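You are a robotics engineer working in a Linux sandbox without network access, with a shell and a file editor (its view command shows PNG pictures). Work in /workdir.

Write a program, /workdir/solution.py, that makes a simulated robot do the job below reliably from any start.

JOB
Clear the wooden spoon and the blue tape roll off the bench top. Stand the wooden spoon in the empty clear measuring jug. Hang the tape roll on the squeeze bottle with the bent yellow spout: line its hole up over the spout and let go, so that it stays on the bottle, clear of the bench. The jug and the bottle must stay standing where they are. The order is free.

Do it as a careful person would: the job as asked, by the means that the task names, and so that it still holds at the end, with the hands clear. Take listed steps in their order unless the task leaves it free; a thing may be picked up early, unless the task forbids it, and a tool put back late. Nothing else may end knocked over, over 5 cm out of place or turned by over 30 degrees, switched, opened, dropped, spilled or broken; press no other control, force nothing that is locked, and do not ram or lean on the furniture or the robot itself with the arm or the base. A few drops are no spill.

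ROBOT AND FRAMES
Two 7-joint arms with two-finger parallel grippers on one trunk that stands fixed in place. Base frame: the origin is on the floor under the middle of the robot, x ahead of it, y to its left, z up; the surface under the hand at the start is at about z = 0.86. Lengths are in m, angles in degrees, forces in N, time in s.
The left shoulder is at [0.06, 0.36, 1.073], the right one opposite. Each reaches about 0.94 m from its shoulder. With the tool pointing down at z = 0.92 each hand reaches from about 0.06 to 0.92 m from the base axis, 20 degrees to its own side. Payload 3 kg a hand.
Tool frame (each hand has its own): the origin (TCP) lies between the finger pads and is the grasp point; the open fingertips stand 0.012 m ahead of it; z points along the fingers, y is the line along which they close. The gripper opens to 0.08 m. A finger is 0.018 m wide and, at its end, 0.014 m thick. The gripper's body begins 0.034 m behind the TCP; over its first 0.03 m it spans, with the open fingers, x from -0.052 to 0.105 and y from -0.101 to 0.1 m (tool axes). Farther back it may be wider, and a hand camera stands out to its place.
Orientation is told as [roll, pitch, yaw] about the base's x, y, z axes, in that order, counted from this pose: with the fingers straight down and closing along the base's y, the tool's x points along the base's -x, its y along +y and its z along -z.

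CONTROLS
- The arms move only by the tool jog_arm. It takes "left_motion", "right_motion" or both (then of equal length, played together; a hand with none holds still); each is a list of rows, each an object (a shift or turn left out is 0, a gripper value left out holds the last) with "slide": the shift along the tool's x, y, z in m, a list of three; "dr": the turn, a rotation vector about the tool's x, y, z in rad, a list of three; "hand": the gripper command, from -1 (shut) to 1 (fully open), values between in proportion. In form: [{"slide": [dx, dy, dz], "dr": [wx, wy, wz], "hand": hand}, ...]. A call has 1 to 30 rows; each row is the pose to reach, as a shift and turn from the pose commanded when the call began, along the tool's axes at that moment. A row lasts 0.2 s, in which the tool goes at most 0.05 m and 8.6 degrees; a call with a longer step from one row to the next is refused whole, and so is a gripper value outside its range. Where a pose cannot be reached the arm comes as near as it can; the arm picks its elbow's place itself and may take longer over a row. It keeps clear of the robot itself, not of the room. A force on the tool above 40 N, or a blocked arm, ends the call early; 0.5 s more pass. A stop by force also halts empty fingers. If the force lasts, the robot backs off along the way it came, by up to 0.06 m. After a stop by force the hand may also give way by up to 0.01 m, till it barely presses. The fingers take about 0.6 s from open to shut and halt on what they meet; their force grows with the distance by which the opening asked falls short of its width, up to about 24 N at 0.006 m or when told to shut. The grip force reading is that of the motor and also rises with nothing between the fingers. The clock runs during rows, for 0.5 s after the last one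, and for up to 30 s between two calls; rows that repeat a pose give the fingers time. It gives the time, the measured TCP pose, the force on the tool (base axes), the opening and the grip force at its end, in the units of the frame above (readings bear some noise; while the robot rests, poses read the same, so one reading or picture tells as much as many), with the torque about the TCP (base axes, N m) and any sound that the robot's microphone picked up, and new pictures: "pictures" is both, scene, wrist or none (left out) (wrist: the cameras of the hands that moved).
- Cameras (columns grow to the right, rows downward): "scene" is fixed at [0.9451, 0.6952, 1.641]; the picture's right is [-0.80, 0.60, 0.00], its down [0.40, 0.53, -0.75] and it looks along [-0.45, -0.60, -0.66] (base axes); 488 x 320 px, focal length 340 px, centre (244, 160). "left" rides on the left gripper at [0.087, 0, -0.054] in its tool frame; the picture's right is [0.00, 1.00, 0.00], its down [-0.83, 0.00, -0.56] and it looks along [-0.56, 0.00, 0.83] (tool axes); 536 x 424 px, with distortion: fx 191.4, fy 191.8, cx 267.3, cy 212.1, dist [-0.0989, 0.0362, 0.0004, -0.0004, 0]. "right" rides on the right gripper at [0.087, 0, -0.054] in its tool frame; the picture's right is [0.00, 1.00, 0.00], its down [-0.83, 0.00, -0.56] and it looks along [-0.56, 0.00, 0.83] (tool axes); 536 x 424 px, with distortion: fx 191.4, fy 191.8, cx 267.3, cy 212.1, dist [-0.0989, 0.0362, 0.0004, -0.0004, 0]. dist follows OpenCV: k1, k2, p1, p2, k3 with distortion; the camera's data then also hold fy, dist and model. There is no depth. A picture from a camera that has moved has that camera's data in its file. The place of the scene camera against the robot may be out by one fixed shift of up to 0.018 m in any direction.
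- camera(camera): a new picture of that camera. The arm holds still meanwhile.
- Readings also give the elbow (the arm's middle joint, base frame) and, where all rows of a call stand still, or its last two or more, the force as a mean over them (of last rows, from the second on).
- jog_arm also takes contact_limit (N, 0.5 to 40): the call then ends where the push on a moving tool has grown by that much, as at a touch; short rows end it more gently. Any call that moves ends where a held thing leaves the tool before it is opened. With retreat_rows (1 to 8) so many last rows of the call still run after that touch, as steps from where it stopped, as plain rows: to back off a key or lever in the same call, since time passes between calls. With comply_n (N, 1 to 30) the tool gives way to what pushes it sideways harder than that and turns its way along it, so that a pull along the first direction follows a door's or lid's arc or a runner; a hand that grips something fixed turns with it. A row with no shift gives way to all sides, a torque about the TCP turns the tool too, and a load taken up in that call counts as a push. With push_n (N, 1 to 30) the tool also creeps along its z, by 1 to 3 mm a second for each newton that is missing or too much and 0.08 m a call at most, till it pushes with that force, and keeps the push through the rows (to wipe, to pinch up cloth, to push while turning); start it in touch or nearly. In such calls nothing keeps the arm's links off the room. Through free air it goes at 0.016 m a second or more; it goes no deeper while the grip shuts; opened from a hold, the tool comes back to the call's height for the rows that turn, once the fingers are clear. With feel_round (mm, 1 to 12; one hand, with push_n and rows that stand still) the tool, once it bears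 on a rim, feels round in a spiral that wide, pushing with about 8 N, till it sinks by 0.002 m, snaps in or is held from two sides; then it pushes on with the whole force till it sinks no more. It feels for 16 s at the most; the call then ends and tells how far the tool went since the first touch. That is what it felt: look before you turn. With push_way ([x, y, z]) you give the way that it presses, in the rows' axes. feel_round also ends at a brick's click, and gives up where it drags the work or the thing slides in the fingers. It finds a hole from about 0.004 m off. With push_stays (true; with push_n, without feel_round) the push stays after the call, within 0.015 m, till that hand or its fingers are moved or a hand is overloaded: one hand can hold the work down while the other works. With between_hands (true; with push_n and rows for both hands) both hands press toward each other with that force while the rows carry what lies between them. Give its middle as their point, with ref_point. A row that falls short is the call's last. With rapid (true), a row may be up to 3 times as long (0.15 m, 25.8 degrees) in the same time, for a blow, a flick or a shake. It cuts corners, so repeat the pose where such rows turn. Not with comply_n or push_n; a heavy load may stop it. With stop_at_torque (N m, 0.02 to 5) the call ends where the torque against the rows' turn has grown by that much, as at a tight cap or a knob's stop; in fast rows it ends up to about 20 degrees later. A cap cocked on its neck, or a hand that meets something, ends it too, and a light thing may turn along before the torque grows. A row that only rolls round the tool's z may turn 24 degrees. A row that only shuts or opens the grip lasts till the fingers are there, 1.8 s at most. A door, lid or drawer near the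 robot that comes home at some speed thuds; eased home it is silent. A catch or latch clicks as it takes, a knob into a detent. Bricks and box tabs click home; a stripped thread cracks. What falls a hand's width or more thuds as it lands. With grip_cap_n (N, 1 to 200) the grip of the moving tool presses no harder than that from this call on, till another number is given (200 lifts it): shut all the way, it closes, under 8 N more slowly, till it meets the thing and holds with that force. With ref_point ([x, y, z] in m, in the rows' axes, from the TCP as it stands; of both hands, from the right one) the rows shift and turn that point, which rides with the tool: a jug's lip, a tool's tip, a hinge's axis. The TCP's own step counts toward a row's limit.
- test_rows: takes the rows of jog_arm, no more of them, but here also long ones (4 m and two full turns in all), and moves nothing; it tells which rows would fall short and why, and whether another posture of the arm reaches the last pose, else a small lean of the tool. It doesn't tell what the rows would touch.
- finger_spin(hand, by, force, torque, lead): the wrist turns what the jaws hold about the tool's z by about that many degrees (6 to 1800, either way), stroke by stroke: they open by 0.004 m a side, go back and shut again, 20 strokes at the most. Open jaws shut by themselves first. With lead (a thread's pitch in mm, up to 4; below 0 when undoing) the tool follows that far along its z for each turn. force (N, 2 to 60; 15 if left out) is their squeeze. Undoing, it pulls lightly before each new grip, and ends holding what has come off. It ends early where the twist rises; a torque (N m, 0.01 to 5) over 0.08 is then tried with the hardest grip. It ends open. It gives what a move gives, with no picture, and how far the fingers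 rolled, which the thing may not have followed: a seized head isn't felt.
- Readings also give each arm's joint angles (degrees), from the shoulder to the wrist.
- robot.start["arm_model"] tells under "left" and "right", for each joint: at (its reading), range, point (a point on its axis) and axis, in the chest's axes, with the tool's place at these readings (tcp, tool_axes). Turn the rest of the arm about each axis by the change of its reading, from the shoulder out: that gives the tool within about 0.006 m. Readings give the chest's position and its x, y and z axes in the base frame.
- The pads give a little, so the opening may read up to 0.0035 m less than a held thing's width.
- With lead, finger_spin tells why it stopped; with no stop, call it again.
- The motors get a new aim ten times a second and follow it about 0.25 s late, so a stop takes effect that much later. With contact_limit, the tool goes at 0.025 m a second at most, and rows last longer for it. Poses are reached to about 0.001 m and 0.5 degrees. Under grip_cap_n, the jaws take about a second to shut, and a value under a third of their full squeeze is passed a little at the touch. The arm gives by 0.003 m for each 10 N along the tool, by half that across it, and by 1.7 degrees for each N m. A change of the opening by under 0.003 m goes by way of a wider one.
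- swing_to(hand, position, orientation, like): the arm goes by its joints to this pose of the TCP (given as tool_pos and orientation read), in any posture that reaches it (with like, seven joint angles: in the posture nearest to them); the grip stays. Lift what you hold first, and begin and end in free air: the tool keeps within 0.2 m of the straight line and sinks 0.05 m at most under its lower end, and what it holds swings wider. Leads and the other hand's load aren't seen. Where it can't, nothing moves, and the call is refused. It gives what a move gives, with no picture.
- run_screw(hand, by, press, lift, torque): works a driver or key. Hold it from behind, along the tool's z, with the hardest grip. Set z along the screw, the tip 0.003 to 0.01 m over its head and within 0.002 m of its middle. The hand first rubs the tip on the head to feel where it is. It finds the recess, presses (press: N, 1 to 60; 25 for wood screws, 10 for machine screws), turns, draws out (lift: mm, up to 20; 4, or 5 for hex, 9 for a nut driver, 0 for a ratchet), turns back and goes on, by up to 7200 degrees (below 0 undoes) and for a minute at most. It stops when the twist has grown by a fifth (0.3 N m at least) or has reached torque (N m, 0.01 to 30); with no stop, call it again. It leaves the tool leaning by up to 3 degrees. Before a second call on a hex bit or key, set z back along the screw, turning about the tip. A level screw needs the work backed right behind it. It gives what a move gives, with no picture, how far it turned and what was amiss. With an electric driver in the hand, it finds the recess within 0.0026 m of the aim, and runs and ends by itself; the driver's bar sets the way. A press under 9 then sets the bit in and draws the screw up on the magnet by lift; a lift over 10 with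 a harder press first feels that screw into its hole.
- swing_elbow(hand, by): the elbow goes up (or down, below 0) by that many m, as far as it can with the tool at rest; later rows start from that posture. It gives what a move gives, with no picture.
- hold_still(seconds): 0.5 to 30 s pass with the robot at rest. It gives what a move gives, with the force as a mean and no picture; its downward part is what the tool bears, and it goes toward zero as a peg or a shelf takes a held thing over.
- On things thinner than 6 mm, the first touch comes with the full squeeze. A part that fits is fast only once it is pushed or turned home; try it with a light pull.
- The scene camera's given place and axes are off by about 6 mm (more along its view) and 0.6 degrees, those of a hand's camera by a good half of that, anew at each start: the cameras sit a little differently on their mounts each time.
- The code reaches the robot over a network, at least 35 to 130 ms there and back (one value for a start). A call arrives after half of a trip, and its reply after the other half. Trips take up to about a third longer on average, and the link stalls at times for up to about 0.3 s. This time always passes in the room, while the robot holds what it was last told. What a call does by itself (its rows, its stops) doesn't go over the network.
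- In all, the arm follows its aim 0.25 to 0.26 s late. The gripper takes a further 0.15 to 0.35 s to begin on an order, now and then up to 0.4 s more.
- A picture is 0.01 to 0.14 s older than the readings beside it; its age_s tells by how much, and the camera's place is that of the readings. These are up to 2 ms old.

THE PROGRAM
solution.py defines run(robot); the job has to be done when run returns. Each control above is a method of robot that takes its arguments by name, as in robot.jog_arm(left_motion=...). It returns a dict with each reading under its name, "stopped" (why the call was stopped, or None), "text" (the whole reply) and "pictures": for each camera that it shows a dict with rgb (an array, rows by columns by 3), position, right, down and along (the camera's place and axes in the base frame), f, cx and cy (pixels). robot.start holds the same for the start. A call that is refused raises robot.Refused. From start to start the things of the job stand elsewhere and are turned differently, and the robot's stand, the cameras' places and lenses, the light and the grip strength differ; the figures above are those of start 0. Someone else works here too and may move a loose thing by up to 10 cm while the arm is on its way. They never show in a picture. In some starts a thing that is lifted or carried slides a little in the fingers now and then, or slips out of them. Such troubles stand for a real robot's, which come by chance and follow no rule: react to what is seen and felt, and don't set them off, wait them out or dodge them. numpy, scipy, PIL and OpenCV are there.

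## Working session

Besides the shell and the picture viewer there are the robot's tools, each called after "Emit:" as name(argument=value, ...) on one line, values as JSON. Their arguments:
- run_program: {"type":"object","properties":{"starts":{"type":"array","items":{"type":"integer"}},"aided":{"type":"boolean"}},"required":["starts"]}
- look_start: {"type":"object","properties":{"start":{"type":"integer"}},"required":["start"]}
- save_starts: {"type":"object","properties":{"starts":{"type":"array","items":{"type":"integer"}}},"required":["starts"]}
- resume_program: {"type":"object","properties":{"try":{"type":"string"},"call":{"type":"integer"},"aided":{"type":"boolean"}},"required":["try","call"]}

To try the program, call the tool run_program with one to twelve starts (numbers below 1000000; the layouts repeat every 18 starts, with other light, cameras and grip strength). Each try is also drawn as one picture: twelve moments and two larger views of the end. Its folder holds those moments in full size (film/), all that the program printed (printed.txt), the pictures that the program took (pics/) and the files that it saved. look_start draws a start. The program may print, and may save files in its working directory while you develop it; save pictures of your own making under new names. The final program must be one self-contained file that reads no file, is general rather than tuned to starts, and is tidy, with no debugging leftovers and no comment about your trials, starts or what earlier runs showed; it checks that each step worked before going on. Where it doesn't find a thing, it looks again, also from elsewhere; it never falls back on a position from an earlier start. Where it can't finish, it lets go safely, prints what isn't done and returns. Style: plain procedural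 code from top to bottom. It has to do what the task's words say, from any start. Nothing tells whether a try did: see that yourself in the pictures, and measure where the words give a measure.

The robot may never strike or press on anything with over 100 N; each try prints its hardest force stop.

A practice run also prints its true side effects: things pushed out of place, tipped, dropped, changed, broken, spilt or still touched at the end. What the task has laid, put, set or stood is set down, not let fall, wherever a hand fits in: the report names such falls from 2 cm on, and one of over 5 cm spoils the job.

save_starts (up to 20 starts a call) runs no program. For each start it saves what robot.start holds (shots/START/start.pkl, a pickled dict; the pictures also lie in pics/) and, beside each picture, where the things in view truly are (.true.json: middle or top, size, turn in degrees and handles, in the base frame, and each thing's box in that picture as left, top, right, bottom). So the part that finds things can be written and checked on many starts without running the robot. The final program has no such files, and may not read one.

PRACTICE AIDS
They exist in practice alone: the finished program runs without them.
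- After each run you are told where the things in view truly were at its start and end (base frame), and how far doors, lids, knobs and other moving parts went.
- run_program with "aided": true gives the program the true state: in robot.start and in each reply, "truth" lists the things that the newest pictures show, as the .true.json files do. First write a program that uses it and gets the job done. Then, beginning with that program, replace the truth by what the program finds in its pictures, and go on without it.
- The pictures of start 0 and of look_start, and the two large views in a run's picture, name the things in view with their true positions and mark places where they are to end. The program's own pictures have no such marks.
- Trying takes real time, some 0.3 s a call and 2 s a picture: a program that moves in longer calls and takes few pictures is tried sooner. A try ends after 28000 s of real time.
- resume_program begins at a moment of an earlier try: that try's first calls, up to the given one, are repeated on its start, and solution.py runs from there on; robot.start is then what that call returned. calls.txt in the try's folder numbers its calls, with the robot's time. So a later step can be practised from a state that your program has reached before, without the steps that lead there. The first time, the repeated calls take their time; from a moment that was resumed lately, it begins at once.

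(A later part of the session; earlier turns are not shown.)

```bash
cd /workdir && sed 's/np.float64//g' runs/014_start4/log.txt | cut -c1-150; sed -n '25,32p' runs/014_start4/all.txt | cut -c1-150; echo; grep -v locate runs/014_start0/log.txt | cut -c1-130
```

```text
  locate jug [ 0.679 -0.431  0.86 ] 0.37
  locate bottle [0.576 0.303 0.86 ] 0.56
  locate spoon [ 0.716 -0.019  0.866] 0.69
  locate tape [0.619 0.449 0.869] 0.69
plan spoon right style 0 path 0 [37. 37. -4. 81. -6. 61. 83.] t 30.3
  swing 17 1.2s [ 0.  0. -1. -0.  0.  0. -0.] [ 0.2 -0.7 -0.1]
  refit 18 spoon s0.63 [-0.6  0.4] -0.2 err [-2  0  0]
  refit 20 spoon s0.44 [0.2 0.1] 0.2 err [-2  0  0]
  refit 20 spoon s0.44 [ 2.2 -0.9] 0.6 err [-2  0  0]
  refit 20 spoon s0.39 [-4.4  2.6] 1.3 err [-53  55   0]
  locate spoon [ 0.715 -0.019  0.866] 0.44
  refit 22 spoon s0.34 [ 0.1 -0.4] -0.2 err [-2  0  0]
  refit 22 spoon s0.34 [-4.  -1.3] 0.4 err [-2  0  0]
  refit 22 spoon s0.29 [-5.  -1.8] 1.3 err [-63  66   0]
  locate spoon [ 0.715 -0.019  0.866] 0.34
  held spoon s0.78 [-53.2  -1.2  15.1] turn [0.  1.6 0. ] w 0.0109 err [-1  0 -1]
place 10 [-18.  24.   5.  75.  39. 112.  57.]
  held spoon s0.77 [-53.3  -1.6  15.4] turn [ 0.  -0.3  0. ] w 0.0109 err [-1  0  1]
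  refit 27 jug s0.70 [-1.1  0.9] -0.0 err [-2  1 -1]
place 10 [-19.  24.   5.  75.  39. 112.  57.]
  swing 29 1.5s [-0.  1.  0. -2.  0.  1.  1.] [ 0.  -0.5 -0.1]
  held spoon s0.80 [-53.2  -1.7  15.4] turn [0.  0.2 0.1] w 0.0109 err [-2  0  0]
  held spoon s0.80 [-53.6  -1.9  15.7] turn [-0. -0. -0.] w 0.0109 err [-2  0  0]
>> Setback: the left hand ended 0.005 m short (out of reach)
>> Setback: the left hand ended 0.005 m short (out of reach)
  locate jug [ 0.679 -0.432  0.86 ] 0.34
  locate bottle [0.575 0.303 0.86 ] 0.55
  locate spoon [ 0.656 -0.383  0.983] 0.19 0.83
  locate tape [0.619 0.449 0.869] 0.7
plan tape left style 6 path 1 [ -9.   4.  -4. 137.  -0.  18.   1.] t 122.9
  refit 62 tape s0.96 [ 2.  -0.2] 0.0 err [0 0 0]
  refit 64 tape s0.03 [16.7  3.2] 0.0 err [ 27 -95   0]
  refit 64 tape s0.87 [2.3 4. ] 0.0 err [-1  0  0]
  locate tape [0.609 0.547 0.869] 0.87
>> Setback: the tape has been moved
plan tape left style 6 path 2 [-17.   6.  -7. 135.  -5.  19.  11.] t 135.3
  refit 68 tape s0.95 [ 0.3 -0.3] 0.0 err [-1 -1  0]
  refit 70 tape s0.88 [ 0.3 -0.1] 0.0 err [-1 -1  0]
  refit 72 tape s0.73 [0.1 0. ] 0.0 err [-1 -1  0]
  held tape s0.87 [  1.2 -48.6   8.2] turn [ 0.2  0.4 -0.1] w 0.0216 err [ 1  0 -1]
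place 0 [ 14.  -8.  -3. 120.   1.  57. -80.]
  held tape s0.82 [  2.5 -49.1   7.8] turn [ 0.2 -0.  -0.1] w 0.0215 err [-2  1  0]
  refit 78 bottle s0.51 [1.7 1. ] -0.3 err [0 1 0]
place 0 [  8.  -8.   2. 120.   2.  57. -81.]
  held tape s0.84 [  2.  -49.2   7.6] turn [ 0.1 -0.1 -0. ] w 0.0215 err [-1  1 -1]
  refit 80 bottle s0.55 [-0.8 -1.1] 0.5 err [-1 -1  0]
  held tape s0.90 [  2.2 -48.8   8.3] turn [ 0.2  0.1 -0.1] w 0.0215 err [-1  2 -1]
  refit 82 bottle s0.39 [1.1 1.2] 14.2 err [ 4 -1  0]
>> Setback: the bottle has been moved
  held tape s0.90 [  2.4 -48.4   8.3] turn [-0.1 -0.   0. ] w 0.0215 err [0 2 0]
place 0 [ 15.  -6.  -4. 118.  -2.  57. -65.]
  held tape s0.83 [  2.5 -48.8   7.8] turn [-0.3 -0.2  0.1] w 0.0215 err [-2  1 -1]
  refit 86 bottle s0.32 [-0.1 -0.2] 48.5 err [16  1 -1]
  refit 86 bottle s0.52 [-0.1  0. ] -1.1 err [0 1 0]
  locate bottle [0.577 0.304 0.86 ] 0.52
>> Setback: the bottle has been moved
  held tape s0.83 [  2.4 -48.9   7.8] turn [-0. -0.  0.] w 0.0215 err [-2  1  0]
place 0 [ 14.  -8.  -4. 120.   1.  57. -81.]
  held tape s0.82 [  2.6 -49.4   7.7] turn [ 0.2  0.2 -0.1] w 0.0215 err [-1  1  0]
  refit 90 bottle s0.51 [-0.3 -0. ] 0.1 err [0 0 0]
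place 0 [  9.  -8.   2. 120.   2.  57. -81.]
  held tape s0.83 [  2.3 -48.9   7.5] turn [ 0.  -0.1 -0. ] w 0.0215 err [-2  1  0]
  refit 92 bottle s0.55 [-0.5 -1. ] 0.8 err [-1 -1  0]
  held tape s0.91 [  2.8 -48.8   7.7] turn [ 0.1 -0.  -0.1] w 0.0215 err [0 2 0]
  refit 94 bottle s0.41 [1. 1.] 8.2 err [2 0 0]
  held tape s0.84 [  2.6 -48.8   8. ] turn [ 0.1 -0.1 -0. ] w 0.0215 err [-1  1 -1]
  held tape s0.85 [  2.9 -49.    7.5] turn [-0.4  0.1  0.2] w 0.0215 err [-1  2  0]
>> Setback: the left hand ended 0.005 m short (out of reach)
>> Setback: the left hand ended 0.006 m short (out of reach)
  locate jug [ 0.679 -0.432  0.86 ] 0.35
  locate bottle [0.575 0.303 0.86 ] 0.4
  locate spoon [ 0.656 -0.383  0.983] 0.19 0.83
  locate tape [0.571 0.287 1.004] 0.13 0.9
>> Done: the spoon is at the jug.
>> Done: the tape is at the bottle.
38 t77.1 r 2 [0.3489, -0.62, 1.2683] [0.1, -0.1, -0.1] F[0.0, -0.2, 0.0] w0.0797 g0.1 0
39 t81.6 l 19 [0.6452, 0.1016, 1.2064] [0.1, 14.7, -0.1] F[-0.4, 0.4, -0.6] w0.0798 g0.1 0
40 t86.1 l 19 [0.3513, 0.6164, 1.2689] [-0.1, 0.0, -0.1] F[0.1, -0.7, -0.1] w0.0798 g0.0 0
41 t87.2 l 2 [0.3515, 0.6163, 1.269] [-0.1, 0.0, -0.1] F[-0.3, 0.1, 0.0] w0.0798 g0.0 0
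42 t88.2 r 2 [0.349, -0.62, 1.2682] [0.1, -0.1, -0.1] F[-0.4, 0.2, 0.5] w0.0797 g0.1 0
43 t92.7 l 19 [0.6525, 0.1005, 1.2042] [-0.1, 15.1, 0.1] F[0.4, -0.2, 0.5] w0.0798 g0.0 0
45 t95.8 l 12 [0.6472, 0.4423, 1.2071] [0.0, 14.9, -0.3] F[-0.4, -0.2, -0.9] w0.0798 g0.1 0
47 t99.2 l 12 [0.3514, 0.6165, 1.2735] [0.1, 0.2, 0.2] F[-0.8, 0.0, -0.3] w0.0798 g0.1 0

plan spoon right style 0 path 0 [ 23.  -3.  -4. 142.  -2.  33.   9.] t 30.6
  swing 17 1.3s [-2.  0.  2. -0. -0. -0.  0.] [-0.2  0.2 -0.1]
  refit 18 spoon s0.58 [-0.6 -1. ] -0.1 err [-2  0  0]
  refit 20 spoon s0.45 [0.1 0.8] 0.1 err [-2  1  0]
  refit 20 spoon s0.45 [-15.8  -6.3] -0.4 err [-2  1  0]
  refit 20 spoon s0.39 [-5.3 -1.9] -1.5 err [-72 -13   0]
  refit 22 spoon s0.38 [ 0.1 -0.7] -0.2 err [-2  0  0]
  refit 22 spoon s0.38 [2.2 4.2] -0.6 err [-2  0  0]
  refit 22 spoon s0.48 [11.6 -3.1] -4.7 err [68 14  0]
  held spoon s0.77 [-53.3  -0.8  15.8] turn [-0.   1.5 -0.2] w 0.0111 err [-2 -1  0]
place 15 [-17.  13.   3.  90.  37. 112.  50.]
  held spoon s0.75 [-55.   -0.2  15.8] turn [-0.   0.  -0.2] w 0.0111 err [ 0 -1  0]
  refit 27 jug s0.77 [1.4 0.8] -0.0 err [ 0  2 -1]
place 15 [-17.  13.   3.  90.  37. 112.  50.]
  swing 29 1.5s [ 0. -0.  0. -0.  0.  0. -0.] [ 0.   0.2 -0.1]
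  held spoon s0.81 [-54.9   0.   15.4] turn [-0.   0.  -0.2] w 0.0111 err [1 0 1]
  held spoon s0.81 [-54.8  -0.2  15.6] turn [-0.   0.2 -0. ] w 0.0111 err [ 0 -1  0]
plan tape left style 6 path 1 [ -4.   6.  -6. 135.  -3.  19.   7.] t 96.9
  refit 51 tape s0.95 [ 0.7 -0.6] 0.0 err [0 0 0]
  refit 53 tape s0.87 [-0.3 -0.3] 0.0 err [0 0 0]
  refit 55 tape s0.65 [ 0.3 -0.4] 0.0 err [ 0 -1  0]
  held tape s0.83 [  0.6 -49.8   8.5] turn [-0.  0.  0.] w 0.0232 err [ 1 -1 -1]
place 0 [ 30.   4.  -8. 105.  -1.  66. -63.]
  held tape s0.85 [  0.9 -49.    7.8] turn [ 0.1  0.1 -0. ] w 0.0232 err [-1  0 -1]
  refit 61 bottle s0.56 [ 1.7 -2.3] -2.9 err [ 0 -2  0]
place 0 [ 21.   4.   2. 105.  -2.  66. -65.]
  held tape s0.81 [  0.4 -48.6   8.2] turn [-0.1 -0.1  0. ] w 0.0232 err [-1 -1  0]
  refit 63 bottle s0.53 [-1.  -0.4] 3.9 err [ 0 -2  0]
  held tape s0.77 [  1.7 -48.7   8.2] turn [ 0.1  0.2 -0. ] w 0.0232 err [0 1 0]
  refit 65 bottle s0.43 [0.1 1.7] -1.1 err [ 0 -1  0]
  held tape s0.70 [  1.4 -48.4   7.9] turn [ 0.2 -0.2 -0.1] w 0.0232 err [-1  1  1]
  held tape s0.81 [  1.7 -48.7   8.1] turn [-0.2  0.2  0.1] w 0.0232 err [-1  1  0]
>> Done: the spoon is at the jug.
>> Done: the tape is at the bottle.
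```

View /workdir/runs/014_start4/film.png

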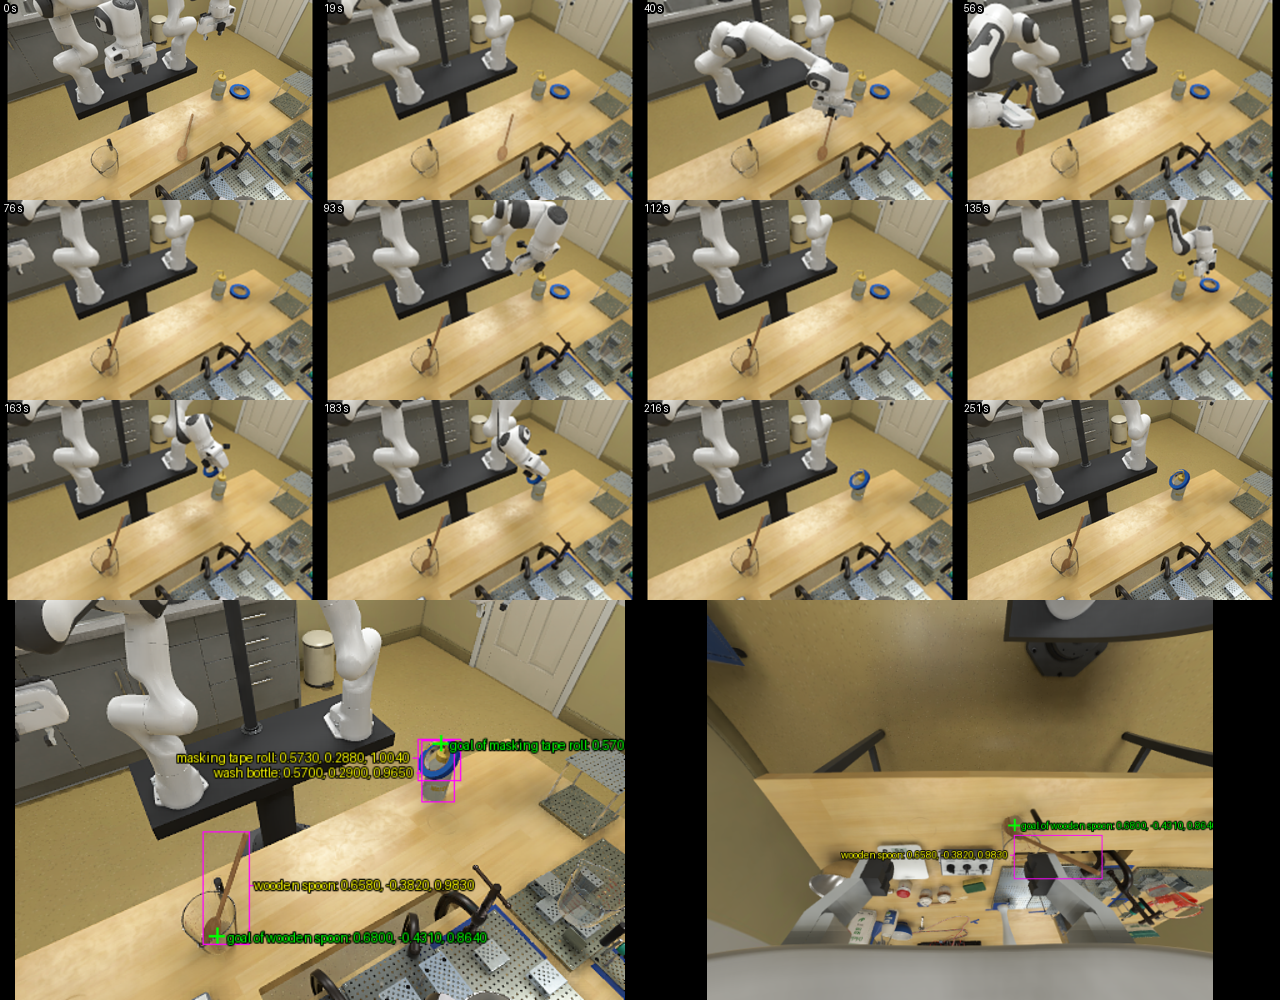

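```bash
cd /workdir && ls && wc -l src/*.py dev/*.py && cat src/a_head.py
```

```text
dev
pics
runs
shots
solution.py
src
start0
  134 src/a_head.py
  330 src/b_vision.py
  202 src/c_arm.py
  112 src/d_move.py
  258 src/e_job.py
   26 dev/base.py
   28 dev/col.py
    9 dev/ed.py
   41 dev/exp1.py
   39 dev/exp2.py
   15 dev/exp3.py
   39 dev/exp4.py
   32 dev/geo.py
   53 dev/hook.py
   52 dev/lib.py
   13 dev/mont.py
   60 dev/plan.py
   35 dev/plan2.py
   19 dev/plan3.py
   21 dev/plan4.py
   15 dev/t1.py
    9 dev/t2.py
   11 dev/t3.py
   20 dev/t4.py
   16 dev/t5.py
   32 dev/t6.py
   12 dev/t7.py
   18 dev/t8.py
    6 dev/t9.py
   14 dev/tr.py
 1671 total
"""Stand the wooden spoon in the measuring jug and hang the tape roll on the squeeze bottle.

Lengths are in metres and angles in degrees. A pose is a pair (position, rotation matrix).
"""
import itertools

import cv2
import numpy as np
from scipy import ndimage, optimize
from scipy.spatial.distance import cdist
from scipy.spatial.transform import Rotation, Slerp

BENCH = 0.86
UP = np.array([0.0, 0.0, 1.0])
TOOL_DOWN = np.diag([-1.0, 1.0, -1.0])
CAMERA = np.array([0.087, 0.0, -0.054])
HANDS = {'left': 1, 'right': -1}
WORK_AREA = (0.30, 1.05, -0.75, 0.75)
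PARKED = np.array([0.35, 0.62, 1.27])
CLUTTER_CELL, CLUTTER_HEIGHT = 0.01, 0.22

ELBOW_UP = np.array([0.0, 25.0, 0.0, 95.0, 0.0, 60.0, 0.0])
JOINT_MARGIN, STRAIGHTEST_ELBOW, MOST_FOLDED_WRIST = 6, 36, 140
# Balls that cover the forearm: distance back from the wrist, distance to the side, radius.
FOREARM = np.array([[0.0, 0.0, 0.06], [0.0, 0.075, 0.06], [0.06, 0.09, 0.036], [0.12, 0.085, 0.036],
                    [0.18, 0.05, 0.05], [0.22, 0.0, 0.06], [0.3, 0.0, 0.06]])

# Spoon: x runs from its middle to the tip of the bowl.
SPOON_HALF = 0.1495
# Jug: the origin is under the middle of its rim, x points to the pouring lip.
RIM_RADIUS, RIM_HEIGHT = 0.0545, 0.109
# Tape roll: the origin is its middle, z is its axis.
TAPE_OUTER, TAPE_CORE, TAPE_HALF, TAPE_WALL = 0.0595, 0.0408, 0.0095, 0.0478
# Bottle: the origin is under its axis, x points along the spout; rows are (x, z, radius).
SPOUT = np.array([[0.0, 0.166, 0.003], [0.0, 0.193, 0.003], [0.004, 0.203, 0.003],
                  [0.014, 0.2075, 0.003], [0.029, 0.206, 0.003], [0.040, 0.200, 0.003],
                  [0.050, 0.189, 0.0026], [0.065, 0.171, 0.0013]])

# Ways for the roll onto the bottle: first its front edge dips under the tip of the spout, then
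# its back comes down over the cap. Rows are (tilt, mm along the spout, mm above the bench).
# Steep ways leave more room round the spout, flat ones ask less of the arm's reach.
THREADINGS = [
    (0, [(20, 50, 265), (50, 66, 230), (58, 64, 202), (62, 48, 192), (62, 30, 192), (48, 20, 188), (36, 20, 182), (28, 22, 176), (24, 25, 172)]),
    (1.5, [(20, 50, 265), (38, 60, 230), (42, 60, 206), (50, 52, 196), (50, 40, 192), (50, 28, 188), (44, 20, 186), (32, 22, 178), (24, 25, 172)]),
    (5, [(20, 50, 265), (34, 56, 224), (38, 54, 206), (40, 42, 194), (40, 30, 186), (36, 22, 182), (32, 22, 178), (28, 22, 176), (24, 25, 172)]),
    (10, [(20, 40, 265), (25, 42, 228), (27, 42, 208), (28, 36, 196), (28, 29, 189), (27, 26, 184), (26, 25, 180), (25, 25, 176), (24, 25, 172)])]

# Each thing's way home is gone in stages: (first pose, end, pace), with a look before each.
STAGES = {'spoon': [(0, 2, 0.012), (2, 4, 0.008)], 'tape': [(0, 2, 0.012), (2, 4, 0.008), (4, 7, 0.007), (7, 9, 0.006)]}
HOMES = {'spoon': 'jug', 'tape': 'bottle'}
ATTEMPTS = 10

# Least scores at which a thing counts as seen, and as seen so well that no search is needed.
SURE = {'spoon': 0.25, 'tape': 0.35, 'bottle': 0.22, 'jug': 0.13}
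CLEAR = {'spoon': 0.45, 'tape': 0.6, 'bottle': 0.35, 'jug': 0.25}
LEAST_SHOWN = {'spoon': 0.2, 'tape': 0.2, 'bottle': 0.65, 'jug': 0.55}
OPEN_TO_PICK = {'spoon': 0.04, 'tape': 0.05}
OPEN_TO_LEAVE = {'spoon': 0.04, 'tape': 0.032}
LEAST_WIDTH = {'spoon': 0.006, 'tape': 0.012}


# ---------------------------------------------------------------- geometry

def turn(axis, degrees):
    return Rotation.from_euler(axis, degrees, degrees=True).as_matrix()


def turn_by(vector):
    return Rotation.from_rotvec(vector).as_matrix()


def rotation_vector(matrix):
    return Rotation.from_matrix(matrix).as_rotvec()


def heading(vector):
    return np.degrees(np.arctan2(vector[1], vector[0]))


def placed(pose, points):
    return pose[0] + np.asarray(points) @ pose[1].T


def compose(outer, inner):
    return placed(outer, inner[0]), outer[1] @ inner[1]


def inverse(pose):
    return -pose[0] @ pose[1], pose[1].T


def standing(x, y, yaw, z=BENCH):
    return np.array([x, y, z]), turn('z', yaw)


def shifted(pose, shift):
    return pose[0] + shift, pose[1]


def apart(first, second):
    """Distance and angle between two poses."""
    return (np.linalg.norm(first[0] - second[0]),
            np.degrees(np.linalg.norm(rotation_vector(first[1].T @ second[1]))))


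def stacked(poses):
    return np.array([pose[0] for pose in poses]), np.array([pose[1] for pose in poses])


def around(pose, reach):
    return pose[0][0] - reach, pose[0][0] + reach, pose[0][1] - reach, pose[0][1] + reach


def circle(radius, z, count=32, x=0.0):
    angle = np.linspace(0, 2 * np.pi, count, endpoint=False)
    return np.stack([x + radius * np.cos(angle), radius * np.sin(angle), np.full(count, z)], 1)


def ball(centre, radius):
    ways = np.array([w for w in itertools.product((-1, 0, 1), repeat=3) if any(w)], float)
    return np.asarray(centre) + radius * ways / np.linalg.norm(ways, axis=1, keepdims=True)




def spoon_in_jug(toward, lean, tip):
    """The spoon in the jug's frame, bowl down, its handle leaning toward a heading."""
    spin = turn('z', toward + 180) @ turn('y', 90 - lean)
    return turn('z', toward) @ tip - SPOON_HALF * spin[:, 0], spin


def tape_on_bottle(tilt, x, z):
    """The roll in the bottle's frame, front edge down by tilt; x and z are in mm."""
    return np.array([x, 0, z]) / 1000, turn('y', tilt)
```

```bash
cd /workdir && cat src/b_vision.py
```

```text
# ---------------------------------------------------------------- pictures

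def project(view, points):
    """Pixel coordinates of points; those outside the lens's field land off the picture."""
    local = (points - view['position']) @ view['axes']
    depth = np.maximum(local[..., 2], 1e-3)
    x, y = local[..., 0] / depth, local[..., 1] / depth
    k1, k2, p1, p2, k3 = view['dist']
    r2 = np.minimum(x * x + y * y, 6.0)
    gain = 1 + r2 * (k1 + r2 * (k2 + r2 * k3))
    u = x * gain + 2 * p1 * x * y + p2 * (r2 + 2 * x * x)
    v = y * gain + 2 * p2 * x * y + p1 * (r2 + 2 * y * y)
    return np.clip(np.stack([u, v], -1) * view['focal'] + view['centre'], -2000, 2000)


def sample(image, pixels):
    return ndimage.map_coordinates(image, [pixels[..., 1], pixels[..., 0]], order=1)


def ramp(values, low, high):
    return np.clip((values - low) / (high - low), 0, 1).astype(np.float32)


def moved_view(view, pose):
    return {**view, 'position': placed(pose, view['position']), 'axes': pose[1] @ view['axes']}


def gripper_shapes(width):
    """Corner points, in the tool frame, of convex pieces that cover the fingers and the body."""
    pieces = [[(0, 0.013), (0.015, 0.013), (0.015, -0.006), (0, -0.006)],
              [(0.007, -0.004), (0.016, -0.004), (0.029, -0.021), (0.029, -0.04), (0.013, -0.04)]]
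    fingers = [[[x, side * (width / 2 + y), z] for y, z in piece for x in (-0.0105, 0.0105)]
               for piece in pieces for side in (-1, 1)]
    body = [[[0.021, y + dy, z] for dy in (0, 0.02) for z in (-0.034, -0.07)] for y in np.arange(-0.1, 0.09, 0.02)]
    return fingers + body


def held_shapes(name, pose):
    """Convex pieces that cover a held thing, with a little to spare."""
    if name == 'spoon':
        return [placed(pose, ball([0, 0, 0], 0.002)[:, None] + part[1]).reshape(-1, 3) for part in spoon_parts()]
    section = np.array([circle(r, z, 24) for r in (0.036, 0.0615) for z in (-0.011, 0.011)])
    return [placed(pose, section[:, [k - 1, k]]).reshape(-1, 3) for k in range(24)]


def blank(view, shapes):
    for shape in shapes:
        hull = cv2.convexHull(project(view, np.array(shape)).astype(np.float32))
        cv2.fillConvexPoly(view['valid'], np.round(hull).astype(np.int32), 0.0)


def make_view(picture):
    """Camera model and colour maps of a picture; colours count from the bench's own."""
    view = {'position': np.array(picture['position'], float),
            'axes': np.stack([picture[k] for k in ('right', 'down', 'along')], 1),
            'focal': np.array([picture['f'], picture.get('fy', picture['f'])]),
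            'centre': np.array([picture['cx'], picture['cy']]) - 0.5,
            'dist': picture.get('dist', np.zeros(5))}
    log = np.log(cv2.GaussianBlur(picture['rgb'].astype(np.float32), (0, 0), 0.6) + 6)
    red, blue, light = log[..., 0] - log[..., 1], log[..., 2] - log[..., 1], log[..., 1]
    wood = (red > 0.02) & (red < 0.3) & (blue < -0.2) & (blue > -0.65)
    if wood.sum() < 500:
        wood[:] = True
    wood &= light >= np.median(light[wood])
    red, blue, light = (c - np.median(c[wood]) for c in (red, blue, light))
    cool = blue - red
    disc = cv2.getStructuringElement(cv2.MORPH_ELLIPSE, (7, 7))
    line = np.maximum(cv2.morphologyEx(light, cv2.MORPH_BLACKHAT, disc),
                      cv2.morphologyEx(light, cv2.MORPH_TOPHAT, disc))
    view['tape'] = ramp(cool, 0.55, 1.0) * ramp(light - blue, -1.0, -1.25)
    view['grey'] = ramp(cool, 0.08, 0.32) * ramp(cool, 0.9, 0.7) * ramp(light, -1.2, -0.9)
    view['yellow'] = ramp(-blue, 0.06, 0.3) * ramp(red, 0.15, 0.08)
    view['spoon'] = ramp(red, 0.02, 0.095) * ramp(red, 0.4, 0.3) * ramp(blue, -0.3, -0.18)
    view['dark'] = ramp(light, -0.35, -1.1)
    view['line'] = ramp(line, 0.03, 0.3)
    view['bare'] = ramp(cool, 0.28, 0.2) * ramp(red, 0.3, 0.2) * ramp(light, -0.8, -0.6)
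    view['valid'] = np.ones(light.shape, np.float32)
    return view


def plan_view(views, name, z, area, cell):
    """One colour map of several views, laid onto the level plane at height z."""
    xs, ys = np.arange(area[0], area[1], cell), np.arange(area[2], area[3], cell)
    points = np.stack(np.meshgrid(xs, ys, [z], indexing='ij'), -1)[:, :, 0]
    total, weight = 0.0, 0.0
    for view in views:
        pixels = project(view, points)
        seen = sample(view['valid'], pixels) / np.sum((points - view['position']) ** 2, -1)
        total, weight = total + seen * sample(view[name], pixels), weight + seen
    return (total / np.maximum(weight, 1e-6)).astype(np.float32)


def stencil(inside, outside, cell):
    """A filter that gives the mean over the inside points less the mean over the outside ones."""
    half = int(np.abs(np.vstack([inside, outside])[:, :2]).max() / cell) + 2
    kernel = np.zeros((2 * half + 1, 2 * half + 1), np.float32)
    for points, sign in ((inside, 1), (outside, -1)):
        index = np.round(points[:, :2] / cell).astype(int) + half
        np.add.at(kernel, tuple(index.T), sign / len(points))
    return kernel


def matched(plan, inside, outside, cell):
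    return cv2.filter2D(plan, -1, stencil(inside, outside, cell), borderType=cv2.BORDER_CONSTANT)


def peaks(scores, area, cell, count):
    """Places (x, y, score, index) of the highest separate peaks of a score map."""
    index = np.argwhere(scores == ndimage.maximum_filter(scores, int(0.04 / cell)))
    index = index[np.argsort(-scores[tuple(index.T)])[:count]]
    return [(area[0] + i * cell, area[2] + j * cell, scores[i, j], (i, j)) for i, j in index]


def outline_score(views, parts, pose, reach, least=0.4):
    """Mean colour contrast across the outlines of a thing's convex parts.

    A part is (colour map, points, sign, number of samples); reach is in pixels. Hidden
    stretches are left out of the mean, as long as the least share of the outline shows.
    """
    total, seen, count = 0.0, 0.0, 0
    for view in views:
        for name, points, sign, samples in parts:
            hull = cv2.convexHull(project(view, placed(pose, points)).astype(np.float32))[:, 0]
            hull = np.vstack([hull, hull[:1]])
            run = np.append(0, np.cumsum(np.linalg.norm(np.diff(hull, axis=0), axis=1)))
            count += samples
            if len(hull) < 4 or np.abs(hull).max() >= 2000:
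                continue
            start = run[np.argmin(hull[:, 0] + 0.37 * hull[:, 1])]
            at = (start + np.linspace(0, run[-1], samples, endpoint=False)[:, None] + [-1, 0, 1]) % run[-1]
            edge = np.stack([np.interp(at, run, hull[:, k]) for k in (0, 1)], -1)
            normal = (edge[:, 2] - edge[:, 0])[:, ::-1] * [1, -1]
            normal /= np.linalg.norm(normal, axis=1, keepdims=True) + 1e-9
            pixels = edge[:, 1] + reach * np.array([-1, -0.4, 0.4, 1])[:, None, None] * normal
            weight = sample(view['valid'], pixels).min(0)
            total += sign * weight @ ([0.5, 0.5, -0.5, -0.5] @ sample(view[name], pixels))
            seen += weight.sum()
    return total / max(seen, least * count)


def climb(score, start, steps, reaches):
    """Maximise score(values, reach), from a wide reach to a narrow one."""
    values, steps = np.array(start, float), np.array(steps, float)
    for reach in reaches:
        simplex = np.vstack([np.zeros(len(values)), np.eye(len(values)) * reach / reaches[0]])
        best = optimize.minimize(lambda d: -score(values + d * steps, reach), simplex[0], method='Nelder-Mead',
                                 options={'initial_simplex': simplex, 'xatol': 0.02, 'fatol': 1e-3,
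                                          'maxfev': 70 * len(values)})
        values = values + best.x * steps
    return values, -best.fun


# ---------------------------------------------------------------- finding the things

def spoon_parts():
    bowl = np.vstack([circle(1.0, 0.0) * [0.044, 0.0238, 0] + [0.1055, 0, 0.005],
                      circle(1.0, 0.0) * [0.034, 0.012, 0] + [0.102, 0, -0.004]])
    handle = np.vstack([ball([-0.1435, 0, 0], 0.006), ball([-0.03, 0, 0], 0.0057), ball([0.066, 0, 0], 0.0042)])
    return [('spoon', handle, 1, 90), ('spoon', bowl, 1, 50)]


def tape_parts(face=1):
    outer = np.vstack([circle(TAPE_OUTER, z, 48) for z in (-TAPE_HALF, TAPE_HALF)])
    return [('tape', outer, 1, 80), ('tape', circle(TAPE_CORE, face * TAPE_HALF, 48), -1, 60)]


def bottle_parts():
    profile = [(0.034, 0.0), (0.037, 0.005), (0.037, 0.103), (0.0345, 0.116), (0.029, 0.129), (0.021, 0.142)]
    parts = [('grey', np.vstack([circle(r, z) for r, z in profile]), 1, 60),
             ('yellow', np.vstack([circle(0.0212, z) for z in (0.143, 0.164)]), 1, 60)]
    balls = [ball([x, 0, z], r) for x, z, r in SPOUT]
    for piece in ((0, 1), (3, 4), (5, 6, 7)):
        parts.append(('yellow', np.vstack([balls[k] for k in piece]), 1, 14 * len(piece)))
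    return parts


def refit(views, name, guess):
    """Pose and score of a thing that rests on the bench close to the guess."""
    if name == 'jug':
        return fit_jug(views, *guess[0][:2], heading(guess[1][:, 0]))
    parts = {'spoon': spoon_parts, 'tape': tape_parts, 'bottle': bottle_parts}[name]()
    freedoms = [[0.005, 0, 0, 0, 0, 0], [0, 0.005, 0, 0, 0, 0], [0, 0, 0, 0, 0, 4]]
    return fit_free(views, parts, guess, np.array(freedoms[:2] if name == 'tape' else freedoms))


def find_spoon(views, area):
    cell, z = 0.003, BENCH + 0.006
    plan = plan_view(views, 'spoon', z, area, cell)
    axis = np.outer(np.linspace(-0.14, 0.055, 40), [1, 0, 0])
    oval = circle(1.0, 0.0, 20)
    inside = np.vstack([axis, oval * [0.033, 0.016, 0] + [0.106, 0, 0]])
    outside = np.vstack([axis + [0, 0.016, 0], axis - [0, 0.016, 0], oval * [0.055, 0.034, 0] + [0.106, 0, 0]])
    yaws = np.arange(0, 360, 4)
    scores = np.array([matched(plan, inside @ turn('z', a).T, outside @ turn('z', a).T, cell) for a in yaws])
    fits = [refit(views, 'spoon', standing(x, y, yaws[scores[:, i, j].argmax()], z))
            for x, y, _, (i, j) in peaks(scores.max(0), area, cell, 2)]
    return max(fits, key=lambda fit: fit[1])


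def find_tape(views, area):
    cell = 0.003
    plan = plan_view(views, 'tape', BENCH + 2 * TAPE_HALF, area, cell)
    scores = matched(plan, circle(0.05, 0), np.vstack([circle(0.028, 0), circle(0.08, 0)]), cell)
    x, y, _, _ = peaks(scores, area, cell, 1)[0]
    return refit(views, 'tape', standing(x, y, 0, BENCH + TAPE_HALF))


def spout_heading(views, x, y):
    """The heading at which the arch of the spout stands out most in yellow."""
    line = np.array([[np.interp(t, range(len(SPOUT)), SPOUT[:, k]) for k in (0, 1)] for t in np.linspace(2.5, 7, 20)])
    yaws = np.arange(0, 360, 2)
    points = np.stack([x + np.outer(np.cos(np.radians(yaws)), line[:, 0]),
                       y + np.outer(np.sin(np.radians(yaws)), line[:, 0]),
                       BENCH + np.tile(line[:, 1], (len(yaws), 1))], -1)
    total = 0.0
    for view in views:
        thin = cv2.morphologyEx(view['yellow'], cv2.MORPH_TOPHAT, np.ones((13, 13), np.uint8))
        total = total + sample(cv2.GaussianBlur(thin * view['valid'], (0, 0), 1.5), project(view, points)).mean(1)
    return yaws[np.argmax(total)]


def find_bottle(views, area):
    cell = 0.004
    body = sum(plan_view(views, 'grey', BENCH + z, area, cell) for z in (0.01, 0.04, 0.07)) / 3
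    cap = plan_view(views, 'yellow', BENCH + 0.154, area, cell)
    scores = matched(cap, circle(0.012, 0), circle(0.042, 0), cell) * (0.3 + cv2.blur(body, (9, 9)))
    fits = [fit_free(views, bottle_parts()[:2], standing(x, y, 0), 0.005 * np.eye(6)[:2])
            for x, y, _, _ in peaks(scores, area, cell, 3)]
    x, y, _ = max(fits, key=lambda fit: fit[1])[0][0]
    return refit(views, 'bottle', standing(x, y, spout_heading(views, x, y)))


def rim_score(views, x, y, reach):
    """How clearly the jug's rim shows as a thin line around (x, y)."""
    total, seen = 0.0, 0.0
    radii = RIM_RADIUS + 0.001 * np.array([-reach / 2, 0, reach / 2, -9, 9])
    points = radii[:, None, None] * circle(1.0, 0, 72) + [x, y, BENCH + RIM_HEIGHT]
    for view in views:
        pixels = project(view, points)
        weight = sample(view['valid'], pixels).min(0)
        line = sample(view['line'], pixels)
        total, seen = total + weight @ (line[:3].mean(0) - line[3:].mean(0)), seen + weight.sum()
    return total / max(seen, 36 * len(views))


def fit_jug(views, x, y, yaw):
    (x, y), score = climb(lambda v, reach: rim_score(views, *v, reach), [x, y], [0.003, 0.003], [5, 2])
    return standing(x, y, yaw), score


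def find_jug(views, area):
    """The best rim that has a dark handle beside it and bare bench under it."""
    cell = 0.002
    plan = cv2.GaussianBlur(plan_view(views, 'line', BENCH + RIM_HEIGHT, area, cell), (0, 0), 0.8)
    scores = matched(plan, circle(RIM_RADIUS, 0, 120),
                     np.vstack([circle(RIM_RADIUS + d, 0, 120) for d in (-0.01, 0.01)]), cell)
    yaws = np.arange(0, 360, 5)
    handle = np.array([[[-0.086, 0, z] for z in (0.04, 0.06, 0.08, 0.095)] @ turn('z', a).T for a in yaws])
    fits = []
    for x, y, _, _ in peaks(scores, area, cell, 5):
        (foot, _), score = fit_jug(views, x, y, 0)
        dark = np.mean([sample(v['dark'], project(v, foot + handle)).mean(1) for v in views], 0)
        on_bench = np.mean([sample(v['bare'], project(v, foot + circle(0.05, 0))) for v in views])
        fits.append(((foot, turn('z', yaws[np.argmax(dark)])), score * (1 + dark.max()) / 2 * (0.3 + 0.7 * on_bench)))
    return max(fits, key=lambda fit: fit[1])


def find_standing_spoon(views, jug):
    """The spoon with its tip in the jug and its handle leaning over the rim."""
    def pose(values):
        toward, lean, x, y = values
        return compose(jug, spoon_in_jug(toward, lean, [x, y, 0.005]))

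    def score(values, reach):
        return outline_score(views, spoon_parts()[:1], pose(values), reach)

    guess = max(([toward, 37, -0.028, 0] for toward in range(0, 360, 3)), key=lambda values: score(values, 6))
    values, best = climb(score, guess, [3, 3, 0.004, 0.004], [6, 2.5])
    plausible = 20 < values[1] < 50 and np.hypot(*values[2:]) < 0.05
    return pose(values), best * plausible


def find_hanging_tape(views, bottle):
    """The roll round the bottle's neck, at one of the slants at which it can come to rest."""
    fits = []
    for tilt, x, z in ((46, 17, 144), (25, 20, 165), (20, 0, 125), (0, 0, 112)):
        guess = compose(bottle, tape_on_bottle(tilt, x, z))
        pose, score = fit_free(views, tape_parts(), guess, np.eye(6)[:5] * [0.005, 0.005, 0.005, 8, 8, 0])
        height = (pose[0] - bottle[0]) @ pose[1][:, 2] / pose[1][2, 2]
        threaded = np.linalg.norm(bottle[0] + height * UP - pose[0]) < 0.045 and 0.06 < pose[0][2] - BENCH < 0.2
        fits.append((pose, score * threaded))
    return max(fits, key=lambda fit: fit[1])


def fit_free(views, parts, guess, freedoms, reaches=(8, 2.5)):
    """Refine a pose along the given freedoms, each a row (shift, turn) in the thing's own axes."""
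    def pose(values):
        change = values @ freedoms
        return compose(guess, (change[:3], turn_by(np.radians(change[3:]))))

    values, score = climb(lambda v, reach: outline_score(views, parts, pose(v), reach),
                          np.zeros(len(freedoms)), np.ones(len(freedoms)), reaches)
    return pose(values), score


def fit_held(view, name, last):
    """Pose of a held thing in the tool frame; between flat pads it can only slide and swivel."""
    parts = spoon_parts() if name == 'spoon' else tape_parts()

    def pose(values):
        along, deeper, swivel, aside, askew = values
        change = [along, aside, deeper], turn('z' if name == 'spoon' else 'x', askew)
        return compose((np.zeros(3), turn('y', swivel)), compose(last, change))

    def score(values, reach):
        doubt = (values[1] / 0.02) ** 2 if name == 'spoon' else 0
        return outline_score([view], parts, pose(values), reach, least=1) - doubt

    slides = np.arange(-0.03, 0.031, 0.01) if name == 'spoon' else (-0.008, 0, 0.008)
    guesses = [(along, 0, swivel, 0, 0) for along in slides for swivel in range(-36, 37, 3)]
    values, _ = climb(score, max(guesses, key=lambda v: score(v, 10)), [0.004, 0.002, 2, 0.001, 1], [8, 3])
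    return pose(values), outline_score([view], parts, pose(values), 3)


def camera_error(views):
    """How far a hand's camera sits from its given place, from where it shows the open pads."""
    pads = [('dark', np.array([[x, side * y, z] for x in (-0.009, 0.009) for y in (0.0404, 0.0494)
                               for z in (-0.0046, 0.012)]), 1, 60) for side in (-1, 1)]
    pose, score = fit_free(views, pads, (np.zeros(3), np.eye(3)), 0.003 * np.eye(6)[:3], [12, 5, 2])
    return -pose[0] if score > 0.3 else np.zeros(3)
```

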